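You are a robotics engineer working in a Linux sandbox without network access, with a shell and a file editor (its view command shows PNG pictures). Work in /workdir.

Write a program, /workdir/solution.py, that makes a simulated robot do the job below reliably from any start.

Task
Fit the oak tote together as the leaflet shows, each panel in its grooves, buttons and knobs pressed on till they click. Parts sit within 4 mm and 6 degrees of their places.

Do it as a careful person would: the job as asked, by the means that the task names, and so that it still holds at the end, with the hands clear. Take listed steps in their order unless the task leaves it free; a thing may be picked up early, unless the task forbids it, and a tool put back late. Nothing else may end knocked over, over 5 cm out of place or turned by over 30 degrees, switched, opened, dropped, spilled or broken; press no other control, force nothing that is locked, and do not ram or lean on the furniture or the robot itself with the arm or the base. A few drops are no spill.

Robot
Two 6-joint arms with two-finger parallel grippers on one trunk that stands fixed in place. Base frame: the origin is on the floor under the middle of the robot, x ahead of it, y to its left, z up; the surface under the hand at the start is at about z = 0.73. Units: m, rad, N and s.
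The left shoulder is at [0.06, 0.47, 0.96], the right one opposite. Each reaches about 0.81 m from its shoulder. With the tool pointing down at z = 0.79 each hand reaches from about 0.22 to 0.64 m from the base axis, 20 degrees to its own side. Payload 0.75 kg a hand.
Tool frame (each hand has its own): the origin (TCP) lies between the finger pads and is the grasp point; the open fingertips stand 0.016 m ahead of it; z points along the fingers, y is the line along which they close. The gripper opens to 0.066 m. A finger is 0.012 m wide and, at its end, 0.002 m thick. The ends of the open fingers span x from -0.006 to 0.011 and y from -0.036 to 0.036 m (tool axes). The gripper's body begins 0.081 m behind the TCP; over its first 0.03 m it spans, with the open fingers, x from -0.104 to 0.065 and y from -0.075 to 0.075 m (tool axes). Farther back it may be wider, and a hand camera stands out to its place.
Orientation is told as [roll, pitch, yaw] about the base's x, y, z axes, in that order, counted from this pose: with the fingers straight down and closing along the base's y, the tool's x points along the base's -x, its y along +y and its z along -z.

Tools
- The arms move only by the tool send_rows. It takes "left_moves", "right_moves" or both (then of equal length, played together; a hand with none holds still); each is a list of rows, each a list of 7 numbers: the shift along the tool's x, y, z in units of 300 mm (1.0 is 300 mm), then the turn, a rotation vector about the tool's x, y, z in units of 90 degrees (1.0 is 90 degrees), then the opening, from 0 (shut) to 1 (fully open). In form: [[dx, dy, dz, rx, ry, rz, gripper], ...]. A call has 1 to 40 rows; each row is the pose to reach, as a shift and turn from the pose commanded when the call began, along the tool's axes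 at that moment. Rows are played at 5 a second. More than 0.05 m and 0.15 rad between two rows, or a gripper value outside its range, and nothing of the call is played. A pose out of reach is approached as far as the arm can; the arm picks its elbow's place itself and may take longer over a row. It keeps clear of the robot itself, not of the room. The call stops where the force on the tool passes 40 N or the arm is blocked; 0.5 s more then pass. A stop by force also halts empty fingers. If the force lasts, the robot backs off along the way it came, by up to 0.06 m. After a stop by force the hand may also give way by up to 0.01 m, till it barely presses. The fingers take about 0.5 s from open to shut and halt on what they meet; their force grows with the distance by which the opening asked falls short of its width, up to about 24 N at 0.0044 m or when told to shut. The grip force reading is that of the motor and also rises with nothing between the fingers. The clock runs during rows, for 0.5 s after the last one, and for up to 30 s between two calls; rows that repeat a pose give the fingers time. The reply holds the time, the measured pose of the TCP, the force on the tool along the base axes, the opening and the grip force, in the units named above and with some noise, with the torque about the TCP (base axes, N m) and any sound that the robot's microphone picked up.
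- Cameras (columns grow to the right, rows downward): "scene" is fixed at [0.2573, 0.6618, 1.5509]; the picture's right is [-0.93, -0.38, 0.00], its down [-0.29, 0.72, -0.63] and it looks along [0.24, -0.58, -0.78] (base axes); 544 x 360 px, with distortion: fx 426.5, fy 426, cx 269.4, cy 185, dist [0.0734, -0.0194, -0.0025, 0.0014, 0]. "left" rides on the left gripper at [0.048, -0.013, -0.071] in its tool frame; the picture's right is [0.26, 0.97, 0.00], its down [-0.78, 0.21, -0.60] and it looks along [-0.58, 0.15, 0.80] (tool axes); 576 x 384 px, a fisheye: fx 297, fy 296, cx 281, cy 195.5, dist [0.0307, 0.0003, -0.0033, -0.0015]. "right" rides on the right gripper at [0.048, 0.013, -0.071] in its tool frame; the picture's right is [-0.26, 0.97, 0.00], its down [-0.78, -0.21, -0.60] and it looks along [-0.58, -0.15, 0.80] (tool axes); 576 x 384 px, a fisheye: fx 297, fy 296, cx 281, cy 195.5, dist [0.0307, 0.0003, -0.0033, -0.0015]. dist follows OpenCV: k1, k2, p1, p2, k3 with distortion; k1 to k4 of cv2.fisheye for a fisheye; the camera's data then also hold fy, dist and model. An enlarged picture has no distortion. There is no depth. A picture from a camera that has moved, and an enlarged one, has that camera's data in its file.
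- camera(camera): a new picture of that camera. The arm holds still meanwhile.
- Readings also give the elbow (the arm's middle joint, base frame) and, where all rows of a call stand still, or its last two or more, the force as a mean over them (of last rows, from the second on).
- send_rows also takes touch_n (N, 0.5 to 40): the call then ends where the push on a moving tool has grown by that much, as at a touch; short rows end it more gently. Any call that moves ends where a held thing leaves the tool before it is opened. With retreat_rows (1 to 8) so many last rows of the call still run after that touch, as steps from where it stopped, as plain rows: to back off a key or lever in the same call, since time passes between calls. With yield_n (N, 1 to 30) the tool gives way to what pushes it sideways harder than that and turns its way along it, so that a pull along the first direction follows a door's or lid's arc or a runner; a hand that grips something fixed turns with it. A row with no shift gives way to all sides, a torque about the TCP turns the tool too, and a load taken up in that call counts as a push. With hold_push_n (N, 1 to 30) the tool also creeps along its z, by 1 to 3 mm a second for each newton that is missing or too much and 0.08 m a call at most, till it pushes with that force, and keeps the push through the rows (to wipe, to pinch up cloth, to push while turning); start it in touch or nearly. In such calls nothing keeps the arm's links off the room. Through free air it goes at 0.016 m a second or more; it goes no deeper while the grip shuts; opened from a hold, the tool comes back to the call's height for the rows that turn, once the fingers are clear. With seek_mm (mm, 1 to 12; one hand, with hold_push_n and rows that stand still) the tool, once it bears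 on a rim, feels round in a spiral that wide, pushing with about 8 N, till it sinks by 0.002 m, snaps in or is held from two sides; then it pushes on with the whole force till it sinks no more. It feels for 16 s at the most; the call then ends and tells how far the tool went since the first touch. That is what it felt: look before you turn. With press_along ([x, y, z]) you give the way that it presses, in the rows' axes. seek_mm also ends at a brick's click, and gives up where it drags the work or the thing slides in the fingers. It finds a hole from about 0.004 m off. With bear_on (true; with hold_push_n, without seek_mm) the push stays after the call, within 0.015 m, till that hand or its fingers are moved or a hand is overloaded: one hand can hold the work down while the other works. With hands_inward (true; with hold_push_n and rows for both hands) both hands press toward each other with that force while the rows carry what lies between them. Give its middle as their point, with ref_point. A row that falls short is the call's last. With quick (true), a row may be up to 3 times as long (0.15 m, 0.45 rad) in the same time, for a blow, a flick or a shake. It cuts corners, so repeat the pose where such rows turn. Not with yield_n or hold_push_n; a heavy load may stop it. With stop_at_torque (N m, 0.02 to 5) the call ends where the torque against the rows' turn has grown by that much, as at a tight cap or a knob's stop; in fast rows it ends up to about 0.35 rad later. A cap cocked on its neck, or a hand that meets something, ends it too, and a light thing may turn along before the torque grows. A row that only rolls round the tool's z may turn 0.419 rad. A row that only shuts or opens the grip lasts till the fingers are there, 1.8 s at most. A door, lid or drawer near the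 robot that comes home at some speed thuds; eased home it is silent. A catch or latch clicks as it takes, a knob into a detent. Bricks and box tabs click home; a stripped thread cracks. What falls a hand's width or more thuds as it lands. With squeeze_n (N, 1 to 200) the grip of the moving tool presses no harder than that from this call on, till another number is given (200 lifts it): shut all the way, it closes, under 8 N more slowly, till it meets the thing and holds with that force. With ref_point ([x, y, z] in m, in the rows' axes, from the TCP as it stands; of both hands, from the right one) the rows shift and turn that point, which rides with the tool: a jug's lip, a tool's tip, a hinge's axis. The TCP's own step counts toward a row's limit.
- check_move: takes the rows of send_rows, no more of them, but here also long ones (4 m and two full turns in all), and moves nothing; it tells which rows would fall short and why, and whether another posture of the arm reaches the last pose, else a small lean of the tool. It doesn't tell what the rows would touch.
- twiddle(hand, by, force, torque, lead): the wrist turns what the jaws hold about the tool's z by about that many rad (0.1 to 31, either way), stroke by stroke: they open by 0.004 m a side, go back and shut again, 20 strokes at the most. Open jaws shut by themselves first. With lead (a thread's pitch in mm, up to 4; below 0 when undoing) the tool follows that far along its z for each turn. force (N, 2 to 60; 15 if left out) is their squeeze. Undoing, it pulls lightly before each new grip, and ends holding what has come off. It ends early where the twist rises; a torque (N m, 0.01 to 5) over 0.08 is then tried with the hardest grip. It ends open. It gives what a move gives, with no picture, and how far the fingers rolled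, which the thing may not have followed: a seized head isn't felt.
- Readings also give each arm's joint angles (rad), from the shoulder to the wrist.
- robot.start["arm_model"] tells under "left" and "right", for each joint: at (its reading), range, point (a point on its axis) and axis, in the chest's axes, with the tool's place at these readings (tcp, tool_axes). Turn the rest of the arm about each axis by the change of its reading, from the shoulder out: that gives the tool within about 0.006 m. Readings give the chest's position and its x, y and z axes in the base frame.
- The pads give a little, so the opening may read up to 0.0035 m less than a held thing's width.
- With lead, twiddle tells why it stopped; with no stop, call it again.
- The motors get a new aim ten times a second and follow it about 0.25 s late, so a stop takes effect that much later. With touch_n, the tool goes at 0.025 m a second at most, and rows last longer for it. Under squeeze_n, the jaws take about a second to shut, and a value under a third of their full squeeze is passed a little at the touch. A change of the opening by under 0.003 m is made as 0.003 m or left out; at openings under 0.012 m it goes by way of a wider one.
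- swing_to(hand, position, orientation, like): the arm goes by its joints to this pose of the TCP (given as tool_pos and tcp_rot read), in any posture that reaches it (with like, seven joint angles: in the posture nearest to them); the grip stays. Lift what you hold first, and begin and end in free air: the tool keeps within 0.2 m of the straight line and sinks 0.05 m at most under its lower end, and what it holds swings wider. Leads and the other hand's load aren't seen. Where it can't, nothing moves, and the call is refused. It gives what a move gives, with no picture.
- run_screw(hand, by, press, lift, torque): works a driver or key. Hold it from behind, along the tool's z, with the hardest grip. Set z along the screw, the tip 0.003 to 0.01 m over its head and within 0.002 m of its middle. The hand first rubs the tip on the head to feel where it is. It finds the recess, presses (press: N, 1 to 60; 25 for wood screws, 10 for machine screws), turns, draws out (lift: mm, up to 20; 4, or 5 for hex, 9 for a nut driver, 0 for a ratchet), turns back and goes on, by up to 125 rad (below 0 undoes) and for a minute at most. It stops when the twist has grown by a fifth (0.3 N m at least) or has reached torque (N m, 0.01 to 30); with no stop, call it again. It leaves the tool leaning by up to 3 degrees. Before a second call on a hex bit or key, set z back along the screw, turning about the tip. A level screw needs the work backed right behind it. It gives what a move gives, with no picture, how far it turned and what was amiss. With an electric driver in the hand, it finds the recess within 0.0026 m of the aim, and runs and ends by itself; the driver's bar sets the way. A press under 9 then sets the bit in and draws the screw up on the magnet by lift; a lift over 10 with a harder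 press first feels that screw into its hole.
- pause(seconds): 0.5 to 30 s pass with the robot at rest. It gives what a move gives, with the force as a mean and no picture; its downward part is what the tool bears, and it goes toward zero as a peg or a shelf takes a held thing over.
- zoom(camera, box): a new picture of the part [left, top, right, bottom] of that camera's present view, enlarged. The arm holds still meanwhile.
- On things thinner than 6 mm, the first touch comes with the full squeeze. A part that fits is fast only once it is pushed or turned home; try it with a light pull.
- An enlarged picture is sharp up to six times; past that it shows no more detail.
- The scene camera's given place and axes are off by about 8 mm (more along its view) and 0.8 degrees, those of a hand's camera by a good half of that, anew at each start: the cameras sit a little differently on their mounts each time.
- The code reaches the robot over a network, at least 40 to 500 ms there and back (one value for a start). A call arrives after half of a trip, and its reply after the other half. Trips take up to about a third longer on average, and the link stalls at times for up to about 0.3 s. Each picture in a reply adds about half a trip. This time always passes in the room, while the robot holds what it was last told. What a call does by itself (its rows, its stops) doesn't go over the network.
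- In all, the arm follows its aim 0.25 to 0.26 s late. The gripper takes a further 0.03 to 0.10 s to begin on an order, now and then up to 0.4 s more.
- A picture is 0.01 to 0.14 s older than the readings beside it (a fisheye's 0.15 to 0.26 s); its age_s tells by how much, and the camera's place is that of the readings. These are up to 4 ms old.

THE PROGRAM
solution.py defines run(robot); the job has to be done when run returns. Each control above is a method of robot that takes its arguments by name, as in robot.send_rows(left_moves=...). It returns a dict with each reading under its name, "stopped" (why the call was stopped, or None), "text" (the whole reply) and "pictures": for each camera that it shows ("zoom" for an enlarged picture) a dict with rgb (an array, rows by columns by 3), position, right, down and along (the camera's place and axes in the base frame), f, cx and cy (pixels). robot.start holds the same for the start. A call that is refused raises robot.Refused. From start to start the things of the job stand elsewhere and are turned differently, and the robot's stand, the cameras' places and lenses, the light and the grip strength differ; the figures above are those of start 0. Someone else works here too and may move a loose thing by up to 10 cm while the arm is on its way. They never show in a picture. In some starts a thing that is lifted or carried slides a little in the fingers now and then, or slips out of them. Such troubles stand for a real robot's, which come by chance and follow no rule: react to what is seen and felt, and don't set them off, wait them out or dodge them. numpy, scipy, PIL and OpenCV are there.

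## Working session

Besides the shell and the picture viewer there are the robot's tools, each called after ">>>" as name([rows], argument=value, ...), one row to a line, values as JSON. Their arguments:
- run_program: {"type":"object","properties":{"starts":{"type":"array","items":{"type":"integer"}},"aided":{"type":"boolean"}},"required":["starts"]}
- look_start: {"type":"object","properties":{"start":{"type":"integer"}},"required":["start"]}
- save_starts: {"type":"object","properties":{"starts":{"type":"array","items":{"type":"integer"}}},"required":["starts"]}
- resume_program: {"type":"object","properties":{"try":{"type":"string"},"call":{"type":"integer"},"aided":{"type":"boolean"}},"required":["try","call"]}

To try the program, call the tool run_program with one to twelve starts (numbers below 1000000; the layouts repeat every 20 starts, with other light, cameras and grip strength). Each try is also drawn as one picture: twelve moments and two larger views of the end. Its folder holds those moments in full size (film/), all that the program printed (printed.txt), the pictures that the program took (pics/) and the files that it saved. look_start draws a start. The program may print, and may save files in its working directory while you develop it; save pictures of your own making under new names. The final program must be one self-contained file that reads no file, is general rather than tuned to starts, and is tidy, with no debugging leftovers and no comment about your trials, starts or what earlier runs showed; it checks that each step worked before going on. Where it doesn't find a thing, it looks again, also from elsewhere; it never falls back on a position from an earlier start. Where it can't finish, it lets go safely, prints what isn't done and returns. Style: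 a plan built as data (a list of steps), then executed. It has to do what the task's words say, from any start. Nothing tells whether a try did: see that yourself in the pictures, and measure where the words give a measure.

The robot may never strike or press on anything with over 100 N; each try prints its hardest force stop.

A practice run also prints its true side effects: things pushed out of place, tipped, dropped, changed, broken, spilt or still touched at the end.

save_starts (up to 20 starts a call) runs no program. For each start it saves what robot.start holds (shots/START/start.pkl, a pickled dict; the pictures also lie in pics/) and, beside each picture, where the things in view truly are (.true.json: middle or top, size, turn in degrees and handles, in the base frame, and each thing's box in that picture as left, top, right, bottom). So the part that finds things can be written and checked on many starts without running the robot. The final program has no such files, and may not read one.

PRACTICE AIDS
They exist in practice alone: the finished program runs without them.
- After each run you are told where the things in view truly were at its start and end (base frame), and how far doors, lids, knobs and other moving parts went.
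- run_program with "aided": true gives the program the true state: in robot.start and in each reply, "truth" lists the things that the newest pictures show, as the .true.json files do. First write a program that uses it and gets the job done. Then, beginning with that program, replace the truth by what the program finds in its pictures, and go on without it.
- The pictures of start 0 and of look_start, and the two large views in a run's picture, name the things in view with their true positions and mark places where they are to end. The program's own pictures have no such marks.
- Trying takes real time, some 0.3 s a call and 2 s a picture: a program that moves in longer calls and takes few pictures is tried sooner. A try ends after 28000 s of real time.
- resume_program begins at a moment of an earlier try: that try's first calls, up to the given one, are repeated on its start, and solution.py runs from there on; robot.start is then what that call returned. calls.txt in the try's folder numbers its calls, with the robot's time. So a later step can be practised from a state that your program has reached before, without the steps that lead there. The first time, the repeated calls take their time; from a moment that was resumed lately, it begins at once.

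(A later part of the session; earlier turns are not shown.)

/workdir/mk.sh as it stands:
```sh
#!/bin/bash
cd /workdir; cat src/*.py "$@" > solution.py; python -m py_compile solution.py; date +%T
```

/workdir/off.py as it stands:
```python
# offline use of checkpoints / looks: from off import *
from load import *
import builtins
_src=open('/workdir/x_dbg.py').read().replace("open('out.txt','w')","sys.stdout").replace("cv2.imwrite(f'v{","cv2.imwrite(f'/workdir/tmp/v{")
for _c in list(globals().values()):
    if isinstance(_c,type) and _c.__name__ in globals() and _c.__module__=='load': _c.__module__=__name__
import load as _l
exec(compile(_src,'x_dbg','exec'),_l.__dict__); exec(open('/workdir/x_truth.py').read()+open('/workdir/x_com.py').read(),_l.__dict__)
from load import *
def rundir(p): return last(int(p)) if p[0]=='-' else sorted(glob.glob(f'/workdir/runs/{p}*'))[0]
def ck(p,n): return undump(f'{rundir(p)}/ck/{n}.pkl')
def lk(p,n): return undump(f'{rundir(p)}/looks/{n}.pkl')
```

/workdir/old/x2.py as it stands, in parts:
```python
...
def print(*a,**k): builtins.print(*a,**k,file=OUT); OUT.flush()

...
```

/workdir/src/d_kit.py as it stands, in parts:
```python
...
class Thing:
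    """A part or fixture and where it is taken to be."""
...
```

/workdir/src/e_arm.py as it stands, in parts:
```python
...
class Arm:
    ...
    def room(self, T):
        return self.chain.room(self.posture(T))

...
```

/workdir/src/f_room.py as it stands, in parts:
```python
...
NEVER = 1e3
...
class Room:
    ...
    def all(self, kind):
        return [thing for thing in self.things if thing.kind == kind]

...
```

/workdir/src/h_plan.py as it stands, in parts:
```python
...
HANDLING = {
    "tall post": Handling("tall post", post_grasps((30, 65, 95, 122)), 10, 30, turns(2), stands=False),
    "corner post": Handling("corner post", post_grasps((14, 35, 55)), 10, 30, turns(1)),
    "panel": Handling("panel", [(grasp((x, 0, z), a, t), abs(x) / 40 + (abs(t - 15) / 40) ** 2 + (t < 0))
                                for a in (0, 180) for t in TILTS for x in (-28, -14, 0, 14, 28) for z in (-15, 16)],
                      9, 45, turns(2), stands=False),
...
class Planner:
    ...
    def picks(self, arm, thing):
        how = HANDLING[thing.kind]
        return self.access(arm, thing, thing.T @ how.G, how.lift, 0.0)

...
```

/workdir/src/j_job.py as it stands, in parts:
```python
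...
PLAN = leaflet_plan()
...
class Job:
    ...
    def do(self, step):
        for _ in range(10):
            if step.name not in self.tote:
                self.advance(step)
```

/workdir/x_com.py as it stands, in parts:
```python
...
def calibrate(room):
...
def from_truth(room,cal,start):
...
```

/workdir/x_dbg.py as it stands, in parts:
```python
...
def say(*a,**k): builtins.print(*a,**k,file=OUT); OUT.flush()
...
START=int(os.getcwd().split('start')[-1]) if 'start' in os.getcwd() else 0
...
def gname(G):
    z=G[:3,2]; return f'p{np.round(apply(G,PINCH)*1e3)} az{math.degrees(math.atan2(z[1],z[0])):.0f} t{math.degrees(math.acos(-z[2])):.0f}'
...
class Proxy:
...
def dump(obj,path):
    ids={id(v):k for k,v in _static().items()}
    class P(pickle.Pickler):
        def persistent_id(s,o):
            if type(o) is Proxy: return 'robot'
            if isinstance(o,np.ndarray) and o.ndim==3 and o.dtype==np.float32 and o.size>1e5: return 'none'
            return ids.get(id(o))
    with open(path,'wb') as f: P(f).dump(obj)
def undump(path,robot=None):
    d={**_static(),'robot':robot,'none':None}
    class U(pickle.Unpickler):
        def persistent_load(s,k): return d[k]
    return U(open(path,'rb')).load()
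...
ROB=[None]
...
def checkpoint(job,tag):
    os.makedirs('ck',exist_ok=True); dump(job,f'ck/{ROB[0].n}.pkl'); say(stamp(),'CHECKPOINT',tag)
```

```bash
cd /workdir && cat src/i_hands.py src/j_job.py
```

```text
# --------------------------------------------------------------------------------------
# Looking closely, picking up, handing over and letting go
# --------------------------------------------------------------------------------------
class Lost(Trouble):
    """A part is not where it was taken to be."""

    def __init__(self, thing, why):
        super().__init__(f"the {thing.kind} {why}")
        self.thing = thing


class Hands:
    def __init__(self, room):
        self.room, self.planner = room, Planner(room)

    def locate(self, thing, pics, cov, pivot=None, guesses=100):
        """Fits a thing to the pictures, without changing where it is taken to be."""
        solids = self.room.solids(pics[0].arm, [thing])
        return Fit(pics, [thing.solid()], solids, thing.middle() if pivot is None else pivot, cov, guesses)

    def check_hold(self, arm):
        thing = arm.held
        if arm.gap < 0.6 * HANDLING[thing.kind].width(inv(arm.hold)) - MM:
            arm.held = None
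            raise Lost(thing, "is not between the fingers")

    def inspect(self, arm, pic=None):
        """Finds how the held part sits between the pads."""
        self.check_hold(arm)
        thing = arm.held
        pic = pic or arm.picture(thing.corners())
        tool = arm.tool(pic.q)
        thing.T = tool @ arm.hold
        fits = [self.locate(thing, [pic], spread((slid, 0.4, slid), (0.6, pivoted, 0.6), tool), apply(tool, PINCH), 200)
                for slid, pivoted in ((1.5, 2), (5, 9))]
        found = fits[fits[1].support > 1.12 * fits[0].support]
        thing.T = found.motion @ thing.T
        arm.hold = inv(tool) @ thing.T
        return found

    def take(self, arm, thing, G, doubt):
        """Goes to a part, looks at it closely and shuts the fingers on it."""
        how = HANDLING[thing.kind]
        arm.opening = how.opening
        self.room.go(arm, backed(thing.T @ G, STANDOFF))
        found = self.locate(thing, [arm.picture(thing.corners(), 0.018)], doubt, guesses=150)
        if found.score < 0.3:
            raise Lost(thing, "is not where it was seen")
        thing.T = found.motion @ thing.T
        T = thing.T @ G
        arm.slide(backed(T, 0.03), backed(T, 0.014), learn=0.7)
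        arm.slide(T, learn=0.5)
        hold = inv(arm.tool()) @ thing.T
        hold[1, 3] = inv(G)[1, 3]
        arm.grip(0, 5)
        return hold

    def pick(self, arm, thing, G):
        how = HANDLING[thing.kind]
        self.room.make_way(arm, [thing.T @ G, backed(thing.T @ G, STANDOFF)])
        arm.hold = self.take(arm, thing, G, spread((3, 3, 1.5), (0.7, 0.7, 3)))
        arm.held = thing
        self.check_hold(arm)
        arm.slide(moved(arm.tool(arm.want), UP * how.lift))
        self.inspect(arm)

    def let_go(self, arm):
        """Opens the fingers and draws the hand back."""
        how, arm.held = HANDLING[arm.held.kind], None
        arm.want, arm.drive = arm.q, np.zeros(6)
        arm.grip(arm.gap + 5 * MM, 3)
        arm.grip(how.opening, 1)
        arm.slide(backed(arm.tool(), STANDOFF))

    def set_down(self, arm, place):
        """Stands the held part on the mat."""
        thing = arm.held
        self.room.make_way(arm, [place @ inv(arm.hold)])
        self.room.go(arm, moved(place, UP * 0.025) @ inv(arm.hold))
        self.inspect(arm)
        T = place @ inv(arm.hold)
        arm.slide(moved(T, UP * 6 * MM), learn=0.8)
        for lower in (0, MM, 2.5 * MM):
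            arm.slide(moved(T, -UP * lower), pace=3 * MM, learn=0)
            if thing.T[2, 3] < place[2, 3] + 0.4 * MM:
                break
        thing.T = upright((*thing.T[:2, 3], place[2, 3]), yaw_of(thing.T))
        self.let_go(arm)

    def hand_over(self, giver, G, place):
        """Brings the held part to `place`, where the other hand takes it by grasp G."""
        taker, thing = self.room.other(giver), giver.held
        T = place @ inv(giver.hold)
        self.room.make_way(giver, [T])
        self.room.go(giver, T)
        self.check_hold(giver)
        hold = self.take(taker, thing, G, spread(2.5, 1.5))
        if abs(taker.gap - HANDLING[thing.kind].width(G)) > 3.5 * MM:
            taker.grip(HANDLING[thing.kind].opening, 3)
            taker.slide(backed(taker.tool(), STANDOFF))
            raise Trouble(f"the {taker.name} hand did not get hold of the {thing.kind}")
        self.let_go(giver)
        taker.held, taker.hold = thing, hold
        self.inspect(taker)


# --------------------------------------------------------------------------------------
# The plan, in the leaflet's order
# --------------------------------------------------------------------------------------
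class Step:
    """One part to fit. `place` is its pose on the base board; each of `mates` names the part that takes it, the
    point of the new part that enters first, and how high above its place the new part then is."""

    def __init__(self, name, kind, place, mates, tolerance, clicks=False):
        self.name, self.kind, self.place, self.mates, self.clicks = name, kind, place, mates, clicks
        self.tolerance = np.array(tolerance) * MM
        self.rise = max(height for _, _, height in mates)


def leaflet_plan():
    rows, sides, half = {"far": 1, "near": -1}, {"left": 1, "right": -1}, PITCH / 2
    tenon = [("base", (0, 0, -TENON_LENGTH), TENON_LENGTH)]
    end, low, middle = half - POST_HALF + GROOVE_DEPTH / 2, -PANEL_HEIGHT / 2, PANEL_HEIGHT / 2
    corners = [(f"{row} {side}", x * half, y * PITCH) for row, x in rows.items() for side, y in sides.items()]
    plan = [Step(f"{row} tall post", "tall post", upright((x * half, 0, 0), math.pi / 2), tenon, (0.7, 0.7))
            for row, x in rows.items()]
    plan += [Step(f"{corner} post", "corner post", upright((x, y, 0), math.atan2(-y / 2, -x) - math.pi / 4), tenon,
                  (0.7, 0.7)) for corner, x, y in corners]
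    plan += [Step(f"{corner} panel", "panel", upright((x, y / 2, middle), math.copysign(math.pi / 2, y)),
                  [(f"{corner.split()[0]} tall post", (-end, 0, low), TALL_BODY),
                   (f"{corner} post", (end, 0, low), CORNER_BODY)], (0.5, 0.3)) for corner, x, y in corners]
    plan += [Step(f"{side} end panel", "panel", upright((0, y * PITCH, middle)),
                  [(f"{row} {side} post", (x * end, 0, low), CORNER_BODY) for row, x in rows.items()], (0.5, 0.3))
             for side, y in sides.items()]
    plan += [Step(f"{corner} button", "button", shift(x, y, CORNER_BODY),
                  [(f"{corner} post", (0, 0, 0), CORNER_TOP - CORNER_BODY)], (0.5, 0.5), True) for corner, x, y in corners]
    plan += [Step("bar", "bar", shift(z=TALL_BODY + BAR_HALF[2]),
                  [(f"{row} tall post", (x * half, 0, -BAR_HALF[2]), TALL_TOP - TALL_BODY) for row, x in rows.items()],
                  (0.5, 0.5))]
    plan += [Step(f"{row} knob", "knob", shift(x * half, 0, TALL_BODY + 2 * BAR_HALF[2]),
                  [(f"{row} tall post", (0, 0, 0), TALL_TOP - TALL_BODY - 2 * BAR_HALF[2])], (0.5, 0.5), True)
             for row, x in rows.items()]
    return plan


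PANEL_HEIGHT = 71 * MM
PLAN = leaflet_plan()
PLACES = {"base": np.eye(4), **{step.name: step.place for step in PLAN}}


# --------------------------------------------------------------------------------------
# Fitting one held part to the tote
# --------------------------------------------------------------------------------------
class Fitting:
    def __init__(self, job, step, arm, alike):
        self.job, self.room, self.hands, self.step, self.arm = job, job.room, job.hands, step, arm
        self.thing, self.watcher, self.looks = arm.held, None, 0
        arm.hold = arm.hold @ inv(alike)
        self.thing.T = arm.tool() @ arm.hold
        self.mates = [job.tote[name] for name, _, _ in step.mates]
        self.leads = np.array([point for _, point, _ in step.mates], float)
        self.heights = np.array([height for _, _, height in step.mates])
        self.openings = [apply(inv(PLACES[name]) @ step.place, point) + UP * height for name, point, height in step.mates]

    def mouths(self):
        return np.array([apply(mate.T, point) for mate, point in zip(self.mates, self.openings)])

    def goal(self):
        """The part's pose when it is home, from where its mates stand."""
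        base, mouths = self.job.tote["base"].T, self.mouths()
        R = (base @ self.step.place)[:3, :3]
        if len(mouths) > 1:
            wanted, listed = mouths[1] - mouths[0], R @ (self.leads[1] - self.leads[0])
            R = about(2, math.atan2(wanted[1], wanted[0]) - math.atan2(listed[1], listed[0])) @ R
        return pose(R, np.mean(mouths - np.outer(self.heights, base[:3, 2]) - self.leads @ R.T, 0))

    def tool_at(self, height, goal=None):
        return (self.goal() if goal is None else goal) @ shift(z=height) @ inv(self.arm.hold)

    def misses(self):
        """Where the part's leading points are from their mouths, in the part's axes."""
        return (apply(self.thing.T, self.leads) - self.mouths()) @ self.goal()[:3, :3]

    def look(self, which):
        """Measures the part against its mates, with the working hand's camera and the watching one."""
        room, arm, thing, base = self.room, self.arm, self.thing, self.job.tote["base"]
        self.job.level_tote()
        mouths = self.mouths()
        pivot, posts = mouths[which].mean(0), [mate for mate in self.mates if mate is not base]
        around = (mouths[which, None] + np.array(square(0, 0, 0.03)) @ np.eye(2, 3)).reshape(-1, 3)
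        corners = thing.corners()
        corners[:, 2] = np.minimum(corners[:, 2], pivot[2] + 0.05)
        pics = [arm.picture(np.vstack([around, corners]), 0.01)]
        if self.watcher:
            pics.append(self.watcher.picture(np.vstack([around, mouths, thing.corners()]), 0.025))
        self.hands.inspect(arm, pics[0])
        tool = arm.tool(pics[0].q)
        slid = 0.7 if self.looks else 2.0
        self.looks += 1
        priors = {"tote": carried(spread((slid, slid, 0.7), (0.15, 0.15, 0.35 * slid)), base.T[:3, 3], pivot),
                  "watcher": spread(1.2, 0.25),
                  thing: carried(spread((1.2, 0.4, 1.2), (0.5, 1.5, 0.5), tool), apply(tool, PINCH), pivot)}
        priors.update({post: carried(spread((0.6, 0.6, 0.15), (0.5, 0.5, 2.5)), post.T[:3, 3], pivot) for post in posts})
        belief = Belief(pivot, priors)
        rest = [part for part in self.job.tote.values() if part not in posts]
        self.scores = []
        for pic, extra in zip(pics, ((), ("watcher",))):
            for things, names in [(rest, ("tote",))] + [([post], ("tote", post)) for post in posts] + [([thing], (thing,))]:
                found = belief.observe(pic, [one.solid() for one in things], names + extra, room.solids(pic.arm, things))
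                self.scores.append(found.score)
        for part in self.job.tote.values():
            part.T = belief.motion("tote", part) @ part.T
        thing.T = belief.motion(thing) @ thing.T
        arm.hold = inv(tool) @ thing.T
        self.belief, self.pics = belief, pics

    def enter(self, which):
        """Gets the leading points numbered `which`, which are level with each other, into their mouths."""
        arm, height = self.arm, self.heights[which[0]]
        for attempt in range(8):
            arm.slide(self.tool_at(height + 9 * MM))
            self.look(which)
            goal = self.goal()
            goal = moved(goal, np.mean(self.mouths()[which] - apply(goal @ shift(z=height), self.leads[which]), 0))
            T, point = self.tool_at(height, goal), apply(arm.hold, self.leads[which].mean(0))
            if turn_between(T, arm.tool()) > 3 * DEG or norm(self.misses()[which, :2].mean(0)) > 5 * MM:
                continue
            arm.slide(moved(T, UP * HOVER), pace=3 * MM)
            arm.edge_in(T, point, goal[:2, :2].T / self.step.tolerance[:, None], (0.4 if len(which) > 1 else 0.8) * DEG)
            arm.plunge(T, point, 5 * MM)
            self.look(which)
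            if self.misses()[which, 2].max() < -2 * MM:
                return
        raise Trouble(f"the {self.step.name} does not go in")

    def seat(self):
        arm = self.arm
        for extra in (0, 2 * MM, 4 * MM):
            arm.slide(self.tool_at(-extra), pace=6 * MM, learn=0)
            if (self.misses()[:, 2] + self.heights).min() < MM:
                return

    def run(self):
        room, arm, step = self.room, self.arm, self.step
        poses = [self.tool_at(step.rise + 0.02), self.tool_at(step.rise / 2), self.tool_at(0),
                 backed(self.tool_at(0), STANDOFF)]
        room.make_way(arm, poses)
        room.go(arm, poses[0])
        self.hands.check_hold(arm)
        mouths = self.mouths()
        if room.watch(room.other(arm), np.vstack([mouths + UP * MM, mouths + UP * 8 * MM]), poses):
            self.watcher = room.other(arm)
        for height in sorted(set(self.heights), reverse=True):
            self.enter(np.flatnonzero(self.heights == height))
        self.seat()
        self.hands.let_go(arm)


# --------------------------------------------------------------------------------------
# The whole job
# --------------------------------------------------------------------------------------
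class Job:
    def __init__(self, robot):
        self.room = Room(robot)
        self.hands, self.tote = Hands(self.room), {}
        self.planner = self.hands.planner

    def level_tote(self):
        """Stands the fitted parts upright on the level board again, each where it was last seen on it."""
        seen = self.tote["base"].T
        base = upright((*seen[:2, 3], self.floor), yaw_of(seen))
        for name, part in self.tote.items():
            T = inv(seen) @ part.T
            part.T = base @ upright((*T[:2, 3], PLACES[name][2, 3]), yaw_of(T))

    def pick_best(self, step, values):
        """Picks up the loose part that is easiest to bring to the step's place."""
        options = []
        for thing in self.room.all(step.kind):
            for arm in self.room.arms if thing not in self.tote.values() else ():
                costs = self.planner.picks(arm, thing) + values[arm]
                options.append((costs.min(), thing, arm, HANDLING[step.kind].G[costs.argmin()]))
        cost, thing, arm, G = min(options, key=lambda option: option[0])
        if cost >= NEVER:
            raise Trouble(f"no grasp brings a {step.kind} to its place")
        self.hands.pick(arm, thing, G)

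    def advance(self, step):
        """Makes the next move of a step: picks a part up, passes it on, sets it down or fits it."""
        room, planner, how = self.room, self.planner, HANDLING[step.kind]
        goal, rise = self.tote["base"].T @ step.place, step.rise + 0.02
        direct, values = planner.values(Thing(step.kind, goal), goal, rise)
        arm = next((arm for arm in room.arms if arm.held), None)
        if arm is None:
            return self.pick_best(step, values)
        thing, G = arm.held, inv(arm.hold)
        fitting = planner.fits(arm, thing, G[None], goal, rise)[:, 0] + how.cost(G)
        passing = how.passes_from(G) + values[room.other(arm)]
        resting, spot = planner.resting_place(arm, thing, direct) if fitting.min() > RESTING else (NEVER, None)
        for k in np.argsort(passing)[:12]:
            place = planner.meeting(arm, thing, G, how.G[k]) if passing[k] < min(fitting.min(), resting, NEVER) else None
            if place is not None:
                return self.hands.hand_over(arm, how.G[k], place)
        if resting < min(fitting.min(), NEVER):
            return self.hands.set_down(arm, spot)
        if fitting.min() >= NEVER:
            raise Trouble(f"no grasp brings the {step.kind} to its place")
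        Fitting(self, step, arm, how.alike[fitting.argmin()]).run()
        self.tote[step.name] = thing

    def do(self, step):
        for _ in range(10):
            if step.name not in self.tote:
                self.advance(step)
```

```bash
cd /workdir && cat x_dbg.py x_truth.py x_com.py x_hooks.py x_run.py load.py vs.py o.sh dev.py
```

```text
import builtins, pickle, time, os, io, glob, traceback
OUT=open('out.txt','w')
def say(*a,**k): builtins.print(*a,**k,file=OUT); OUT.flush()
np.set_printoptions(precision=1,suppress=True,linewidth=200)
def tw(v): return np.r_[v[:3]*1e3,v[3:]/DEG]
START=int(os.getcwd().split('start')[-1]) if 'start' in os.getcwd() else 0
NSH=[0]
def show(name,pic,movers,solids=()):
    im=pic.rgb.copy()
    for col,m in zip([(0,255,0),(0,255,255),(255,0,255),(255,255,0)]*19,movers):
        P,uv,n,ids=edge_points(pic,[m],[x for x in movers if x is not m]+list(solids),100000)
        u=np.round(uv).astype(int); im[u[:,1],u[:,0]]=col
    NSH[0]+=1; cv2.putText(im,f'{NSH[0]} {name}',(4,16),0,.55,(255,255,255),1)
    cv2.imwrite(f'v{NSH[0]:03d}.jpg',im[...,::-1],[1,92]); return NSH[0]
def gname(G):
    z=G[:3,2]; return f'p{np.round(apply(G,PINCH)*1e3)} az{math.degrees(math.atan2(z[1],z[0])):.0f} t{math.degrees(math.acos(-z[2])):.0f}'
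def extra(r): return [l for l in r['text'].split('\n') if l and not l.startswith(('t:','left_','right_','chest','left j','right j'))]
def brief(arm):
    r=arm.reply; n=arm.name
    return f"F{r[n+'_contact_force']} gap {r[n+'_finger_gap']*1e3:.1f}"
class Proxy:
    def __init__(s,robot,n=0): s.r=robot; s.n=n; s.start=robot.start; s.Refused=robot.Refused; s.t=0
    def __getattr__(s,name):
        def call(**k):
            r=getattr(s.r,name)(**k); s.n+=1; s.t=r.get('t',s.t)
            if name in('send_rows','pause') and (extra(r) or r['stopped']): say(f'   !! call {s.n}',r['stopped'],extra(r))
            return r
        return call
def _static():
    d={'cls:'+k:v for k,v in globals().items() if isinstance(v,type) and v.__module__==Thing.__module__}
    d.update({'shape:'+k:v for k,v in SHAPES.items()}); d.update({f'f{k}':v for k,v in enumerate(FINGERS)}); d.update({'step:'+s.name:s for s in PLAN}); return d
def dump(obj,path):
    ids={id(v):k for k,v in _static().items()}
    class P(pickle.Pickler):
        def persistent_id(s,o):
            if type(o) is Proxy: return 'robot'
            if isinstance(o,np.ndarray) and o.ndim==3 and o.dtype==np.float32 and o.size>1e5: return 'none'
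            return ids.get(id(o))
    with open(path,'wb') as f: P(f).dump(obj)
def undump(path,robot=None):
    d={**_static(),'robot':robot,'none':None}
    class U(pickle.Unpickler):
        def persistent_load(s,k): return d[k]
    return U(open(path,'rb')).load()
def hook(cls,name):
    def deco(f):
        old=getattr(cls,name); setattr(cls,name,lambda *a,**k:f(old,*a,**k))
    return deco
ROB=[None]
def stamp(): return f'[{ROB[0].n} t{ROB[0].t:.0f} cpu{time.process_time():.0f}]'
def checkpoint(job,tag):
    os.makedirs('ck',exist_ok=True); dump(job,f'ck/{ROB[0].n}.pkl'); say(stamp(),'CHECKPOINT',tag)
TRUTH={0: [('corner post', 0.591, 0.397, 0.787, -169.0), ('corner post', 0.593, 0.229, 0.787, 108.0), ('corner post', 0.356, 0.16, 0.787, -177.0), ('corner post', 0.533, 0.177, 0.787, -68.0), ('tall post', 0.52, 0.225, 0.835, -90.0), ('tall post', 0.52, 0.291, 0.835, -90.0), ('panel', 0.335, -0.23, 0.778, -90.0), ('panel', 0.381, -0.23, 0.778, -90.0), ('panel', 0.427, -0.23, 0.778, -90.0), ('panel', 0.473, -0.23, 0.778, -90.0), ('panel', 0.519, -0.23, 0.778, -90.0), ('panel', 0.565, -0.23, 0.778, -90.0), ('bar', 0.307, -0.034, 0.749, 59.0), ('button', 0.274, 0.323, 0.746, -153.0), ('button', 0.631, 0.167, 0.748, -100.0), ('button', 0.379, 0.342, 0.748, -111.0)], 1: [('corner post', 0.571, 0.217, 0.787, -99.0), ('corner post', 0.44, 0.457, 0.754, 147.0), ('corner post', 0.629, 0.241, 0.787, -39.0), ('corner post', 0.271, 0.362, 0.778, -55.0), ('tall post', 0.52, 0.225, 0.835, -90.0), ('tall post', 0.52, 0.291, 0.835, -90.0), ('panel', 0.335, -0.23, 0.778, -90.0), ('panel', 0.381, -0.23, 0.778, -90.0), ('panel', 0.427, -0.23, 0.778, -90.0), ('panel', 0.473, -0.23, 0.778, -90.0), ('panel', 0.519, -0.23, 0.778, -90.0), ('panel', 0.565, -0.23, 0.778, -90.0), ('bar', 0.342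, -0.07, 0.749, 112.0), ('button', 0.409, 0.186, 0.748, -28.0), ('button', 0.303, 0.288, 0.748, 88.0), ('button', 0.605, 0.359, 0.748, 87.0)], 2: [('corner post', 0.307, -0.138, 0.787, -28.0), ('corner post', 0.296, 0.326, 0.778, 145.0), ('corner post', 0.495, 0.357, 0.752, 83.0), ('corner post', 0.306, -0.029, 0.787, -6.0), ('tall post', 0.52, 0.125, 0.835, -90.0), ('tall post', 0.52, 0.191, 0.835, -90.0), ('panel', 0.335, -0.33, 0.778, -90.0), ('panel', 0.381, -0.33, 0.778, -90.0), ('panel', 0.427, -0.33, 0.778, -90.0), ('panel', 0.473, -0.33, 0.778, -90.0), ('panel', 0.519, -0.33, 0.778, -90.0), ('panel', 0.565, -0.33, 0.778, -90.0), ('bar', 0.289, -0.303, 0.749, -92.0), ('button', 0.303, 0.134, 0.748, 31.0), ('button', 0.545, 0.078, 0.748, -7.0), ('button', 0.353, 0.307, 0.748, -178.0)], 3: [('corner post', 0.366, -0.27, 0.787, -29.0), ('corner post', 0.347, -0.05, 0.752, -16.0), ('corner post', 0.606, -0.094, 0.787, -8.0), ('corner post', 0.545, 0.186, 0.787, -72.0), ('tall post', 0.52, 0.025, 0.835, -90.0), ('tall post', 0.52, 0.091, 0.835, -90.0), ('panel', 0.335, -0.43, 0.778, -90.0), ('panel', 0.381, -0.43, 0.778, -90.0), ('panel', 0.427, -0.43, 0.778, -90.0), ('panel', 0.473, -0.43, 0.778, -90.0), ('panel', 0.519, -0.43, 0.778, -90.0), ('panel', 0.565, -0.43, 0.778, -90.0), ('bar', 0.255, -0.076, 0.743, -89.0), ('button', 0.285, 0.14, 0.748, -174.0), ('button', 0.605, 0.072, 0.748, 90.0), ('button', 0.463, 0.218, 0.745, 152.0)], 4: [('corner post', 0.317, 0.307, 0.778, 13.0), ('corner post', 0.501, 0.375, 0.778, -146.0), ('corner post', 0.361, 0.107, 0.787, -21.0), ('corner post', 0.32, 0.185, 0.778, -156.0), ('tall post', 0.57, 0.175, 0.835, -90.0), ('tall post', 0.57, 0.241, 0.835, -90.0), ('panel', 0.385, -0.28, 0.778, -90.0), ('panel', 0.431, -0.28, 0.778,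 -90.0), ('panel', 0.477, -0.28, 0.778, -90.0), ('panel', 0.523, -0.28, 0.778, -90.0), ('panel', 0.569, -0.28, 0.778, -90.0), ('panel', 0.615, -0.28, 0.778, -90.0), ('bar', 0.363, -0.087, 0.749, -72.0), ('button', 0.638, 0.379, 0.739, 179.0), ('button', 0.64, 0.148, 0.748, 150.0), ('button', 0.664, 0.228, 0.748, -21.0)], 5: [('corner post', 0.589, 0.283, 0.787, 93.0), ('corner post', 0.565, 0.34, 0.787, -167.0), ('corner post', 0.517, 0.345, 0.787, -104.0), ('corner post', 0.314, 0.216, 0.778, 100.0), ('tall post', 0.57, 0.175, 0.835, -90.0), ('tall post', 0.57, 0.241, 0.835, -90.0), ('panel', 0.385, -0.28, 0.778, -90.0), ('panel', 0.431, -0.28, 0.778, -90.0), ('panel', 0.477, -0.28, 0.778, -90.0), ('panel', 0.523, -0.28, 0.778, -90.0), ('panel', 0.569, -0.28, 0.778, -90.0), ('panel', 0.615, -0.28, 0.778, -90.0), ('bar', 0.371, -0.023, 0.749, 39.0), ('button', 0.318, 0.313, 0.744, -145.0), ('button', 0.44, 0.377, 0.739, -118.0), ('button', 0.346, 0.379, 0.739, -165.0)], 6: [('corner post', 0.311, -0.111, 0.778, -104.0), ('corner post', 0.373, 0.067, 0.787, -168.0), ('corner post', 0.459, 0.304, 0.787, 41.0), ('corner post', 0.584, 0.341, 0.787, -34.0), ('tall post', 0.57, 0.175, 0.835, -90.0), ('tall post', 0.57, 0.241, 0.835, -90.0), ('panel', 0.385, -0.28, 0.778, -90.0), ('panel', 0.431, -0.28, 0.778, -90.0), ('panel', 0.477, -0.28, 0.778, -90.0), ('panel', 0.523, -0.28, 0.778, -90.0), ('panel', 0.569, -0.28, 0.778, -90.0), ('panel', 0.615, -0.28, 0.778, -90.0), ('bar', 0.385, -0.04, 0.749, -88.0), ('button', 0.322, 0.217, 0.745, 171.0), ('button', 0.664, 0.317, 0.748, 105.0), ('button', 0.344, 0.152, 0.748, -141.0)], 7: [('corner post', 0.532, 0.294, 0.787, -128.0), ('corner post', 0.422, 0.287, 0.787, 95.0), ('corner post', 0.743, 0.262, 0.743, 96.0), ('corner post',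 0.389, 0.122, 0.787, -98.0), ('tall post', 0.57, 0.175, 0.835, -90.0), ('tall post', 0.57, 0.241, 0.835, -90.0), ('panel', 0.385, -0.28, 0.778, -90.0), ('panel', 0.431, -0.28, 0.778, -90.0), ('panel', 0.477, -0.28, 0.778, -90.0), ('panel', 0.523, -0.28, 0.778, -90.0), ('panel', 0.569, -0.28, 0.778, -90.0), ('panel', 0.615, -0.28, 0.778, -90.0), ('bar', 0.37, -0.026, 0.749, 63.0), ('button', 0.441, 0.127, 0.748, 103.0), ('button', 0.4, 0.38, 0.739, 64.0), ('button', 0.625, 0.153, 0.748, 157.0)], 8: [('corner post', 0.629, 0.278, 0.787, -23.0), ('corner post', 0.31, 0.328, 0.778, -103.0), ('corner post', 0.324, 0.024, 0.787, -139.0), ('corner post', 0.607, -0.048, 0.787, 32.0), ('tall post', 0.52, 0.125, 0.835, -90.0), ('tall post', 0.52, 0.191, 0.835, -90.0), ('panel', 0.335, -0.33, 0.778, -90.0), ('panel', 0.381, -0.33, 0.778, -90.0), ('panel', 0.427, -0.33, 0.778, -90.0), ('panel', 0.473, -0.33, 0.778, -90.0), ('panel', 0.519, -0.33, 0.778, -90.0), ('panel', 0.565, -0.33, 0.778, -90.0), ('bar', 0.344, -0.152, 0.749, 70.0), ('button', 0.623, 0.202, 0.748, 133.0), ('button', 0.415, 0.077, 0.748, 177.0), ('button', 0.618, 0.056, 0.748, -110.0)], 9: [('corner post', 0.572, 0.402, 0.787, -74.0), ('corner post', 0.637, 0.265, 0.787, 155.0), ('corner post', 0.294, 0.423, 0.778, -4.0), ('corner post', 0.58, 0.29, 0.787, -45.0), ('tall post', 0.52, 0.225, 0.835, -90.0), ('tall post', 0.52, 0.291, 0.835, -90.0), ('panel', 0.335, -0.23, 0.778, -90.0), ('panel', 0.381, -0.23, 0.778, -90.0), ('panel', 0.427, -0.23, 0.778, -90.0), ('panel', 0.473, -0.23, 0.778, -90.0), ('panel', 0.519, -0.23, 0.778, -90.0), ('panel', 0.565, -0.23, 0.778, -90.0), ('bar', 0.349, -0.08, 0.749, 80.0), ('button', 0.288, 0.336, 0.748, -148.0), ('button', 0.476, 0.364, 0.748, 139.0), ('button', 0.309, 0.12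, 0.748, 169.0)], 10: [('corner post', 0.295, 0.052, 0.787, 51.0), ('corner post', 0.606, 0.035, 0.787, 112.0), ('corner post', 0.702, 0.26, 0.743, -49.0), ('corner post', 0.327, 0.296, 0.787, -22.0), ('tall post', 0.52, 0.125, 0.835, -90.0), ('tall post', 0.52, 0.191, 0.835, -90.0), ('panel', 0.335, -0.33, 0.778, -90.0), ('panel', 0.381, -0.33, 0.778, -90.0), ('panel', 0.427, -0.33, 0.778, -90.0), ('panel', 0.473, -0.33, 0.778, -90.0), ('panel', 0.519, -0.33, 0.778, -90.0), ('panel', 0.565, -0.33, 0.778, -90.0), ('bar', 0.318, -0.101, 0.749, 118.0), ('button', 0.581, 0.251, 0.748, -165.0), ('button', 0.434, 0.296, 0.748, -132.0), ('button', 0.27, 0.219, 0.744, 134.0)], 11: [('corner post', 0.308, 0.007, 0.787, -101.0), ('corner post', 0.431, 0.19, 0.787, -3.0), ('corner post', 0.595, 0.07, 0.787, -124.0), ('corner post', 0.38, 0.423, 0.778, -122.0), ('tall post', 0.52, 0.225, 0.835, -90.0), ('tall post', 0.52, 0.291, 0.835, -90.0), ('panel', 0.335, -0.23, 0.778, -90.0), ('panel', 0.381, -0.23, 0.778, -90.0), ('panel', 0.427, -0.23, 0.778, -90.0), ('panel', 0.473, -0.23, 0.778, -90.0), ('panel', 0.519, -0.23, 0.778, -90.0), ('panel', 0.565, -0.23, 0.778, -90.0), ('bar', 0.254, -0.174, 0.743, 87.0), ('button', 0.462, 0.427, 0.739, -177.0), ('button', 0.646, 0.33, 0.746, -142.0), ('button', 0.341, 0.155, 0.748, 84.0)], 12: [('corner post', 0.415, 0.393, 0.748, 11.0), ('corner post', 0.452, 0.329, 0.752, 142.0), ('corner post', 0.636, -0.028, 0.787, 1.0), ('corner post', 0.638, 0.178, 0.787, 128.0), ('tall post', 0.57, 0.175, 0.835, -90.0), ('tall post', 0.57, 0.241, 0.835, -90.0), ('panel', 0.385, -0.28, 0.778, -90.0), ('panel', 0.431, -0.28, 0.778, -90.0), ('panel', 0.477, -0.28, 0.778, -90.0), ('panel', 0.523, -0.28, 0.778, -90.0), ('panel', 0.569, -0.28, 0.778, -90.0),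 ('panel', 0.615, -0.28, 0.778, -90.0), ('bar', 0.415, 0.066, 0.749, -82.0), ('button', 0.677, 0.238, 0.748, -3.0), ('button', 0.317, 0.063, 0.744, 27.0), ('button', 0.484, 0.28, 0.748, -4.0)], 13: [('corner post', 0.436, 0.357, 0.787, 163.0), ('corner post', 0.567, 0.304, 0.787, 62.0), ('corner post', 0.619, 0.334, 0.787, -8.0), ('corner post', 0.62, 0.015, 0.787, -62.0), ('tall post', 0.52, 0.225, 0.835, -90.0), ('tall post', 0.52, 0.291, 0.835, -90.0), ('panel', 0.335, -0.23, 0.778, -90.0), ('panel', 0.381, -0.23, 0.778, -90.0), ('panel', 0.427, -0.23, 0.778, -90.0), ('panel', 0.473, -0.23, 0.778, -90.0), ('panel', 0.519, -0.23, 0.778, -90.0), ('panel', 0.565, -0.23, 0.778, -90.0), ('bar', 0.325, 0.117, 0.749, -121.0), ('button', 0.289, 0.339, 0.748, -121.0), ('button', 0.37, 0.426, 0.739, -22.0), ('button', 0.258, 0.237, 0.739, 1.0)], 14: [('corner post', 0.485, 0.332, 0.787, 103.0), ('corner post', 0.683, 0.207, 0.747, -73.0), ('corner post', 0.306, 0.312, 0.787, 78.0), ('corner post', 0.349, 0.082, 0.787, -26.0), ('tall post', 0.52, 0.225, 0.835, -90.0), ('tall post', 0.52, 0.291, 0.835, -90.0), ('panel', 0.335, -0.23, 0.778, -90.0), ('panel', 0.381, -0.23, 0.778, -90.0), ('panel', 0.427, -0.23, 0.778, -90.0), ('panel', 0.473, -0.23, 0.778, -90.0), ('panel', 0.519, -0.23, 0.778, -90.0), ('panel', 0.565, -0.23, 0.778, -90.0), ('bar', 0.297, -0.028, 0.749, -79.0), ('button', 0.606, 0.386, 0.748, -141.0), ('button', 0.592, 0.089, 0.748, 173.0), ('button', 0.602, 0.293, 0.748, 9.0)], 15: [('corner post', 0.34, -0.071, 0.787, -82.0), ('corner post', 0.405, 0.376, 0.787, 133.0), ('corner post', 0.346, 0.378, 0.787, -74.0), ('corner post', 0.326, 0.166, 0.787, 76.0), ('tall post', 0.52, 0.225, 0.835, -90.0), ('tall post', 0.52, 0.291, 0.835, -90.0), ('panel', 0.335, -0.23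, 0.778, -90.0), ('panel', 0.381, -0.23, 0.778, -90.0), ('panel', 0.427, -0.23, 0.778, -90.0), ('panel', 0.473, -0.23, 0.778, -90.0), ('panel', 0.519, -0.23, 0.778, -90.0), ('panel', 0.565, -0.23, 0.778, -90.0), ('bar', 0.32, 0.03, 0.749, -82.0), ('button', 0.577, 0.416, 0.746, -24.0), ('button', 0.273, 0.274, 0.745, -76.0), ('button', 0.514, 0.417, 0.745, 111.0)], 16: [('corner post', 0.551, 0.249, 0.787, 60.0), ('corner post', 0.453, 0.234, 0.752, -179.0), ('corner post', 0.288, 0.181, 0.787, 74.0), ('corner post', 0.446, 0.009, 0.767, 90.0), ('tall post', 0.52, 0.075, 0.835, -90.0), ('tall post', 0.52, 0.141, 0.835, -90.0), ('panel', 0.335, -0.38, 0.778, -90.0), ('panel', 0.381, -0.38, 0.778, -90.0), ('panel', 0.427, -0.38, 0.778, -90.0), ('panel', 0.473, -0.38, 0.778, -90.0), ('panel', 0.519, -0.38, 0.778, -90.0), ('panel', 0.565, -0.38, 0.778, -90.0), ('bar', 0.358, -0.14, 0.749, -92.0), ('button', 0.649, 0.082, 0.745, 75.0), ('button', 0.593, 0.138, 0.748, -150.0), ('button', 0.615, 0.23, 0.748, -10.0)], 17: [('corner post', 0.638, 0.24, 0.787, 94.0), ('corner post', 0.319, 0.345, 0.778, 113.0), ('corner post', 0.663, 0.043, 0.787, -29.0), ('corner post', 0.704, 0.304, 0.778, 30.0), ('tall post', 0.57, 0.275, 0.835, -90.0), ('tall post', 0.57, 0.341, 0.835, -90.0), ('panel', 0.385, -0.18, 0.778, -90.0), ('panel', 0.431, -0.18, 0.778, -90.0), ('panel', 0.477, -0.18, 0.778, -90.0), ('panel', 0.523, -0.18, 0.778, -90.0), ('panel', 0.569, -0.18, 0.778, -90.0), ('panel', 0.615, -0.18, 0.778, -90.0), ('bar', 0.39, -0.022, 0.749, 65.0), ('button', 0.531, 0.427, 0.748, -36.0), ('button', 0.402, 0.193, 0.748, -116.0), ('button', 0.321, 0.461, 0.744, 157.0)], 18: [('corner post', 0.47, 0.156, 0.787, 103.0), ('corner post', 0.467, 0.228, 0.778, 99.0), ('corner post', 0.309, -0.248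, 0.787, -39.0), ('corner post', 0.542, -0.021, 0.787, 13.0), ('tall post', 0.52, 0.025, 0.835, -90.0), ('tall post', 0.52, 0.091, 0.835, -90.0), ('panel', 0.335, -0.43, 0.778, -90.0), ('panel', 0.381, -0.43, 0.778, -90.0), ('panel', 0.427, -0.43, 0.778, -90.0), ('panel', 0.473, -0.43, 0.778, -90.0), ('panel', 0.519, -0.43, 0.778, -90.0), ('panel', 0.565, -0.43, 0.778, -90.0), ('bar', 0.304, -0.106, 0.749, 118.0), ('button', 0.573, 0.061, 0.748, -148.0), ('button', 0.623, 0.138, 0.748, -71.0), ('button', 0.273, 0.187, 0.745, -164.0)], 19: [('corner post', 0.633, 0.285, 0.787, -86.0), ('corner post', 0.331, -0.032, 0.787, -175.0), ('corner post', 0.657, 0.138, 0.787, 110.0), ('corner post', 0.618, 0.084, 0.787, -143.0), ('tall post', 0.57, 0.125, 0.835, -90.0), ('tall post', 0.57, 0.191, 0.835, -90.0), ('panel', 0.385, -0.33, 0.778, -90.0), ('panel', 0.431, -0.33, 0.778, -90.0), ('panel', 0.477, -0.33, 0.778, -90.0), ('panel', 0.523, -0.33, 0.778, -90.0), ('panel', 0.569, -0.33, 0.778, -90.0), ('panel', 0.615, -0.33, 0.778, -90.0), ('bar', 0.321, 0.132, 0.747, 100.0), ('button', 0.481, 0.321, 0.744, 108.0), ('button', 0.663, 0.209, 0.748, 14.0), ('button', 0.416, 0.269, 0.748, 97.0)]}
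KIND={'corner post':'corner post','tall post':'tall post','ply panel':'panel','carrying bar':'bar','red button':'button'}
def calibrate(room):
    cal=None; target=np.array([.48,-.05,.76])
    for arm in room.arms:
        s=arm.side; mine=[]
        room.park(room.other(arm))
        for d,hd,ti,ro in [(.36,-30,20,0),(.33,0,25,25),(.3,-80,35,-20),(.3,-45,45,30),(.3,-10,45,-35)]:
            T=room.viewpoint(arm,target,d,hd*s*DEG,ti*DEG,ro*s*DEG)
            if T is None: continue
            room.go(arm,T); pic=arm.picture(target,.21); mine.append(pic)
            if len(mine)==1: arm.find_mount([pic,arm.picture(apply(arm.tool(),[0,0,0]),.055)])
            f,seen=sight_board(pic)
            if f:
                if cal is None: base=Thing('base',upright(seen[:3,3],yaw_of(seen))); cal=Calibration(room.arms,base)
                cal.add(pic,f,seen); cal.solve(6); target=base.T[:3,3]
    room.park(room.arms[1])
    return cal
def from_truth(room,cal,start):
    B=cal.base.T; room.things=[cal.base]; d=SHIFT[start%20]; W=B@shift(-.48-d[0],-.01-d[1],-.7587); S=W@shift(*d)
    room.things+=[Thing('stand',S@shift(.435,.258,.7586)),Thing('rack',S@shift(.45,-.23,.7392))]
    for k,x,y,z,a in TRUTH[start%20]:
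        off={'corner post':.0485-.0162,'tall post':.0925-.0162,'button':.009}.get(k,0)
        room.things.append(Thing(k,W@upright((x,y,z-off),a*DEG)))
    room.furniture=Boxes.between([[(.2,-1,0),(1.2,1,.73)],[(.95,-1,0),(1.2,1,2)]]).at(W)+Boxes.between([(.2809,-.3874,.7),(.6378,.4085,.7392)]).at(S)
    room.mat=Boxes.between([(.2809,-.3874,.7),(.6378,.4085,.7392)]).at(S)
    room.furniture+=Boxes.between([(0,-.25,0),(.02,.25,.3)]).at(S@pose(about(1,25*DEG),(.665,0,.73)))
SHIFT={**{i:(0,0,0) for i in(0,1,9,11,13,14,15)},**{i:(0,-.1,0) for i in(2,8,10)},16:(0,-.15,0),3:(0,-.2,0),18:(0,-.2,0),**{i:(.05,-.05,0) for i in(4,5,6,7,12)},17:(.05,.05,0),19:(.05,-.1,0)}
@hook(Hands,'locate')
def _(old,s,thing,pics,*a,**k):
    f=old(s,thing,pics,*a,**k)
    if thing is not pics[0].arm.held:
        n=show('take',pics[0],[(thing.shape,f.motion@thing.T)],s.room.solids(pics[0].arm,[thing])); say(f'  see v{n}',tw(f.twist),f'{f.score:.2f}/{f.support:.0f}')
    s.lastpic=pics[0]
    return f
@hook(Hands,'inspect')
def _(old,s,arm,pic=None):
    h=arm.hold; f=old(s,arm,pic); n=0
    if pic is None: n=show('hold',s.lastpic,[arm.held.solid()])
    s.lastpic=None
    say(f'  hold v{n}',tw(untwist(arm.hold@inv(h),PINCH)),f'{f.score:.2f}/{f.support:.0f}',f'gap {arm.gap*1e3:.1f}'); return f
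@hook(Hands,'pick')
def _(old,s,arm,thing,G):
    say(stamp(),'pick',arm.name,thing.kind,np.round(thing.T[:3,3]*1e3),gname(G)); return old(s,arm,thing,G)
@hook(Hands,'hand_over')
def _(old,s,arm,G,place):
    say(stamp(),'hand over from',arm.name,gname(G),'at',np.round(place[:3,3]*1e3)); return old(s,arm,G,place)
@hook(Fitting,'look')
def _(old,s,which):
    old(s,which); os.makedirs('looks',exist_ok=True); ns=[]
    for pic,ex in zip(s.pics,((),('watcher',))):
        M=s.belief.motion(*ex); things=[s.thing]+s.mates+[p for p in s.job.tote.values() if p not in s.mates]
        ns.append(show(s.step.name,pic,[(t.shape,M@t.T) for t in things],s.room.solids(pic.arm,things)))
    dump(s,f'looks/{ns[0]}.pkl')
    say(f'  look v{ns}','miss',*(s.misses()*1e3),'rot',rotvec(inv(s.goal())@s.thing.T)/DEG,'scores',np.round(np.array(s.scores)*100).astype(int),'tote',tw(s.belief.sum_of(['tote'])@s.belief.mean)[:3],'w',tw(s.belief.sum_of(['watcher'])@s.belief.mean)[:3],brief(s.arm))
    Fitting.now=s
@hook(Arm,'edge_in')
def _(old,s,T,point,*a):
    n=ROB[0].n; old(s,T,point,*a); say('  edged',ROB[0].n-n,*(Fitting.now.misses()*1e3),'rot',rotvec(inv(Fitting.now.goal())@s.held.T)/DEG,brief(s))
@hook(Arm,'plunge')
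def _(old,s,T,point,*a):
    n=ROB[0].n; r=old(s,T,point,*a); say('  plunged',ROB[0].n-n,*(Fitting.now.misses()*1e3),brief(s)); return r
@hook(Fitting,'seat')
def _(old,s):
    n=ROB[0].n; r=old(s); say('  seated',ROB[0].n-n,*((s.misses()+np.outer(s.heights,UP))*1e3),brief(s.arm)); return r
@hook(Fitting,'run')
def _(old,s):
    say(stamp(),'fit',s.arm.name,gname(shift(*-s.goal()[:3,3])@s.tool_at(0))); return old(s)
@hook(Hands,'set_down')
def _(old,s,arm,place):
    say(stamp(),'set down',arm.name,'at',np.round(place[:3,3]*1e3)); return old(s,arm,place)
@hook(Hands,'let_go')
def _(old,s,arm):
    say('  let go at',arm.held.T[:3,3]*1e3,(arm.tool()@arm.hold)[2,3]*1e3//.1/10,rotvec(arm.tool()@arm.hold@inv(upright((0,0,0),yaw_of(arm.held.T))))[:2]/DEG,brief(arm)); return old(s,arm)
@hook(Job,'advance')
def _(old,s,step):
    checkpoint(s,step.name); return old(s,step)
def run(robot):
    import json
    cfg=json.load(open('/workdir/cfg.json')); ROB[0]=robot=Proxy(robot)
    if cfg.get('resume'):
        job=undump(cfg['resume'],robot); robot.n=int(os.path.basename(cfg['resume'])[:-4])
    else:
        job=Job(robot); cal=calibrate(job.room); from_truth(job.room,cal,START); job.tote['base']=cal.base; job.floor=cal.base.T[2,3]
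    if not hasattr(job.room,'mat'): job.room.mat=Boxes(job.room.furniture.T[2:3],job.room.furniture.half[2:3])
    try:
        for step in PLAN[:cfg.get('until',99)]:
            if step.name not in job.tote:
                job.do(step)
        checkpoint(job,'end')
    except Exception: say(traceback.format_exc())
from dev import *
for _f in sorted(glob.glob('/workdir/src/*.py')): exec(compile(open(_f).read(),_f,'exec'))
# usage: vs.py run|-1 cols scale n1 n2 ... (or a-b): sheet of the overlay pictures
from dev import *
run=sys.argv[1]; run=last(int(run)) if run[0]=='-' else sorted(glob.glob(f'runs/{run}*'))[0]
ns=[]
for a in sys.argv[4:]:
    ns+=list(range(int(a.split('-')[0]),int(a.split('-')[-1])+1))
ims=[cv2.imread(f'{run}/v{n:03d}.jpg') for n in ns if os.path.exists(f'{run}/v{n:03d}.jpg')]
sheet(ims,int(sys.argv[2]),scale=float(sys.argv[3]),rgb=False)
#!/bin/bash
cd /workdir; date +%T; grep -v 'hold v0' $(ls -d runs/* | tail -1)/out.txt | cut -c1-${1:-230}
import pickle,glob,os,json,sys
import numpy as np, cv2
np.set_printoptions(precision=4,suppress=True,linewidth=160)
def sheet(ims,cols,path='tmp/a.png',scale=1.0,rgb=True):
    h=max(i.shape[0] for i in ims); w=max(i.shape[1] for i in ims)
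    out=np.zeros((h*((len(ims)+cols-1)//cols),w*cols,3),np.uint8)
    for k,i in enumerate(ims):
        if i.ndim==2: i=np.dstack([i]*3)
        out[k//cols*h:k//cols*h+i.shape[0],k%cols*w:k%cols*w+i.shape[1]]=i
    if scale!=1: out=cv2.resize(out,None,fx=scale,fy=scale,interpolation=cv2.INTER_AREA if scale<1 else cv2.INTER_CUBIC)
    cv2.imwrite(path,out[...,::-1] if rgb else out)
def last(n=-1): return sorted(glob.glob('runs/*'))[n]
def draw(pic,items,solids=(),scale=1,col=(0,255,0),im=None,g=None):
    if im is None: im=cv2.resize(pic.rgb,None,fx=scale,fy=scale,interpolation=cv2.INTER_CUBIC)
    if items:
        P,uv,n,ids=g['edge_points'](pic,items,solids,100000)
        for u in np.round((uv+.5)*scale-.5).astype(int):
            if 0<=u[1]<im.shape[0] and 0<=u[0]<im.shape[1]: im[u[1],u[0]]=col
    return im
```

```bash
cd /workdir && export OMP_NUM_THREADS=1 OPENBLAS_NUM_THREADS=1 && cat > t_p1.py <<'E'
from off import *
job=ck('017',197); room=job.room; pl=job.planner
step=PLAN[6]; print(step.name)
how=HANDLING['panel']
for step in PLAN[6:12]:
    goal,rise=job.tote['base'].T@step.place, step.rise+.02
    direct,values=pl.values(Thing('panel',goal),goal,rise)
    for a in room.arms: print(step.name,a.name,(direct[a]<NEVER).sum(),direct[a].min(),(values[a]<NEVER).sum(),gname(how.G[direct[a].argmin()]))
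for t in room.all('panel'):
    print(t.T[:3,3],[(pl.picks(a,t)<NEVER).sum() for a in room.arms])
print(len(how.G),how.opening)
E
python t_p1.py
```

```text
far left panel
far left panel left 6 1.1111319826942476 208 p[14.  0. 16.] az0 t35
far left panel right 0 1000.0 30 p[  0.   0. -15.] az0 t15
far right panel left 0 1000.0 30 p[  0.   0. -15.] az0 t15
far right panel right 4 2.49091787768371 208 p[14.  0. 16.] az0 t35
near left panel left 12 0.3043116970633015 210 p[ 0.  0. 16.] az0 t25
near left panel right 0 1000.0 42 p[  0.   0. -15.] az0 t15
near right panel left 0 1000.0 56 p[  0.   0. -15.] az0 t15
near right panel right 12 0.47384959257106024 210 p[ 0.  0. 16.] az0 t25
left end panel left 42 0.0 210 p[ 0.  0. 16.] az0 t15
left end panel right 0 1000.0 56 p[  0.   0. -15.] az0 t15
right end panel left 0 1000.0 56 p[  0.   0. -15.] az0 t15
right end panel right 42 0.0 210 p[ 0.  0. 16.] az0 t15
[ 0.3 -0.2  0.8] [np.int64(0), np.int64(124)]
[ 0.4 -0.2  0.8] [np.int64(0), np.int64(118)]
[ 0.4 -0.2  0.8] [np.int64(0), np.int64(94)]
[ 0.5 -0.2  0.8] [np.int64(0), np.int64(115)]
[ 0.5 -0.2  0.8] [np.int64(0), np.int64(95)]
[ 0.6 -0.2  0.8] [np.int64(0), np.int64(85)]
210 0.023800000000000016
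```

View /workdir/start0/pics/000_scene.png

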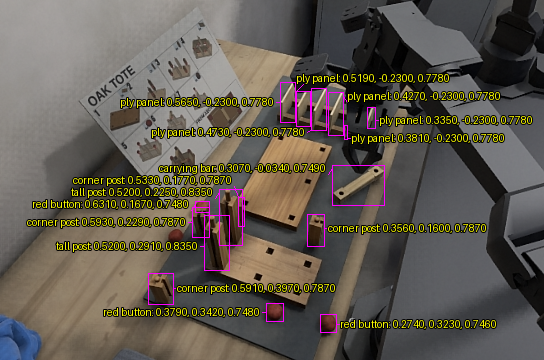

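```bash
cd /workdir && cat > x_run.py <<'E'
def run(robot):
    import json
    cfg=json.load(open('/workdir/cfg.json')); ROB[0]=robot=Proxy(robot)
    if cfg.get('resume'):
        job=undump(cfg['resume'],robot); robot.n=int(os.path.basename(cfg['resume'])[:-4])
    else:
        job=Job(robot); cal=calibrate(job.room); from_truth(job.room,cal,START); job.tote['base']=cal.base; job.floor=cal.base.T[2,3]
    try:
        if cfg.get('exec'): exec(open('/workdir/'+cfg['exec']).read(),globals(),{'job':job}); return
        for k in cfg['steps']:
            step=PLAN[k]
            if step.name not in job.tote:
                job.do(step)
        checkpoint(job,'end')
    except Exception: say(traceback.format_exc())
E
cat > rs.sh <<'E'
#!/bin/bash
# rs.sh RUNPREFIX CALL STEPS [EXECFILE]: build a dev solution that resumes there (RUNPREFIX - = fresh); STEPS = python expr e.g. "range(6)" or "[7,9]"
cd /workdir
python - "$@" <<'P'
import sys,json,glob,os
a=sys.argv[1:]; c={'steps':list(eval(a[2]))}
if a[0]!='-':
    c['resume']=sorted(glob.glob(f'/workdir/runs/{a[0]}*'))[0]+f'/ck/{a[1]}.pkl'; assert os.path.exists(c['resume'])
if len(a)>3: c['exec']=a[3]
json.dump(c,open('cfg.json','w'))
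P
./mk.sh x_dbg.py x_truth.py x_com.py x_hooks.py x_run.py
E
./rs.sh 017 197 "[9,11,7]"
```

```text
00:36:14
```

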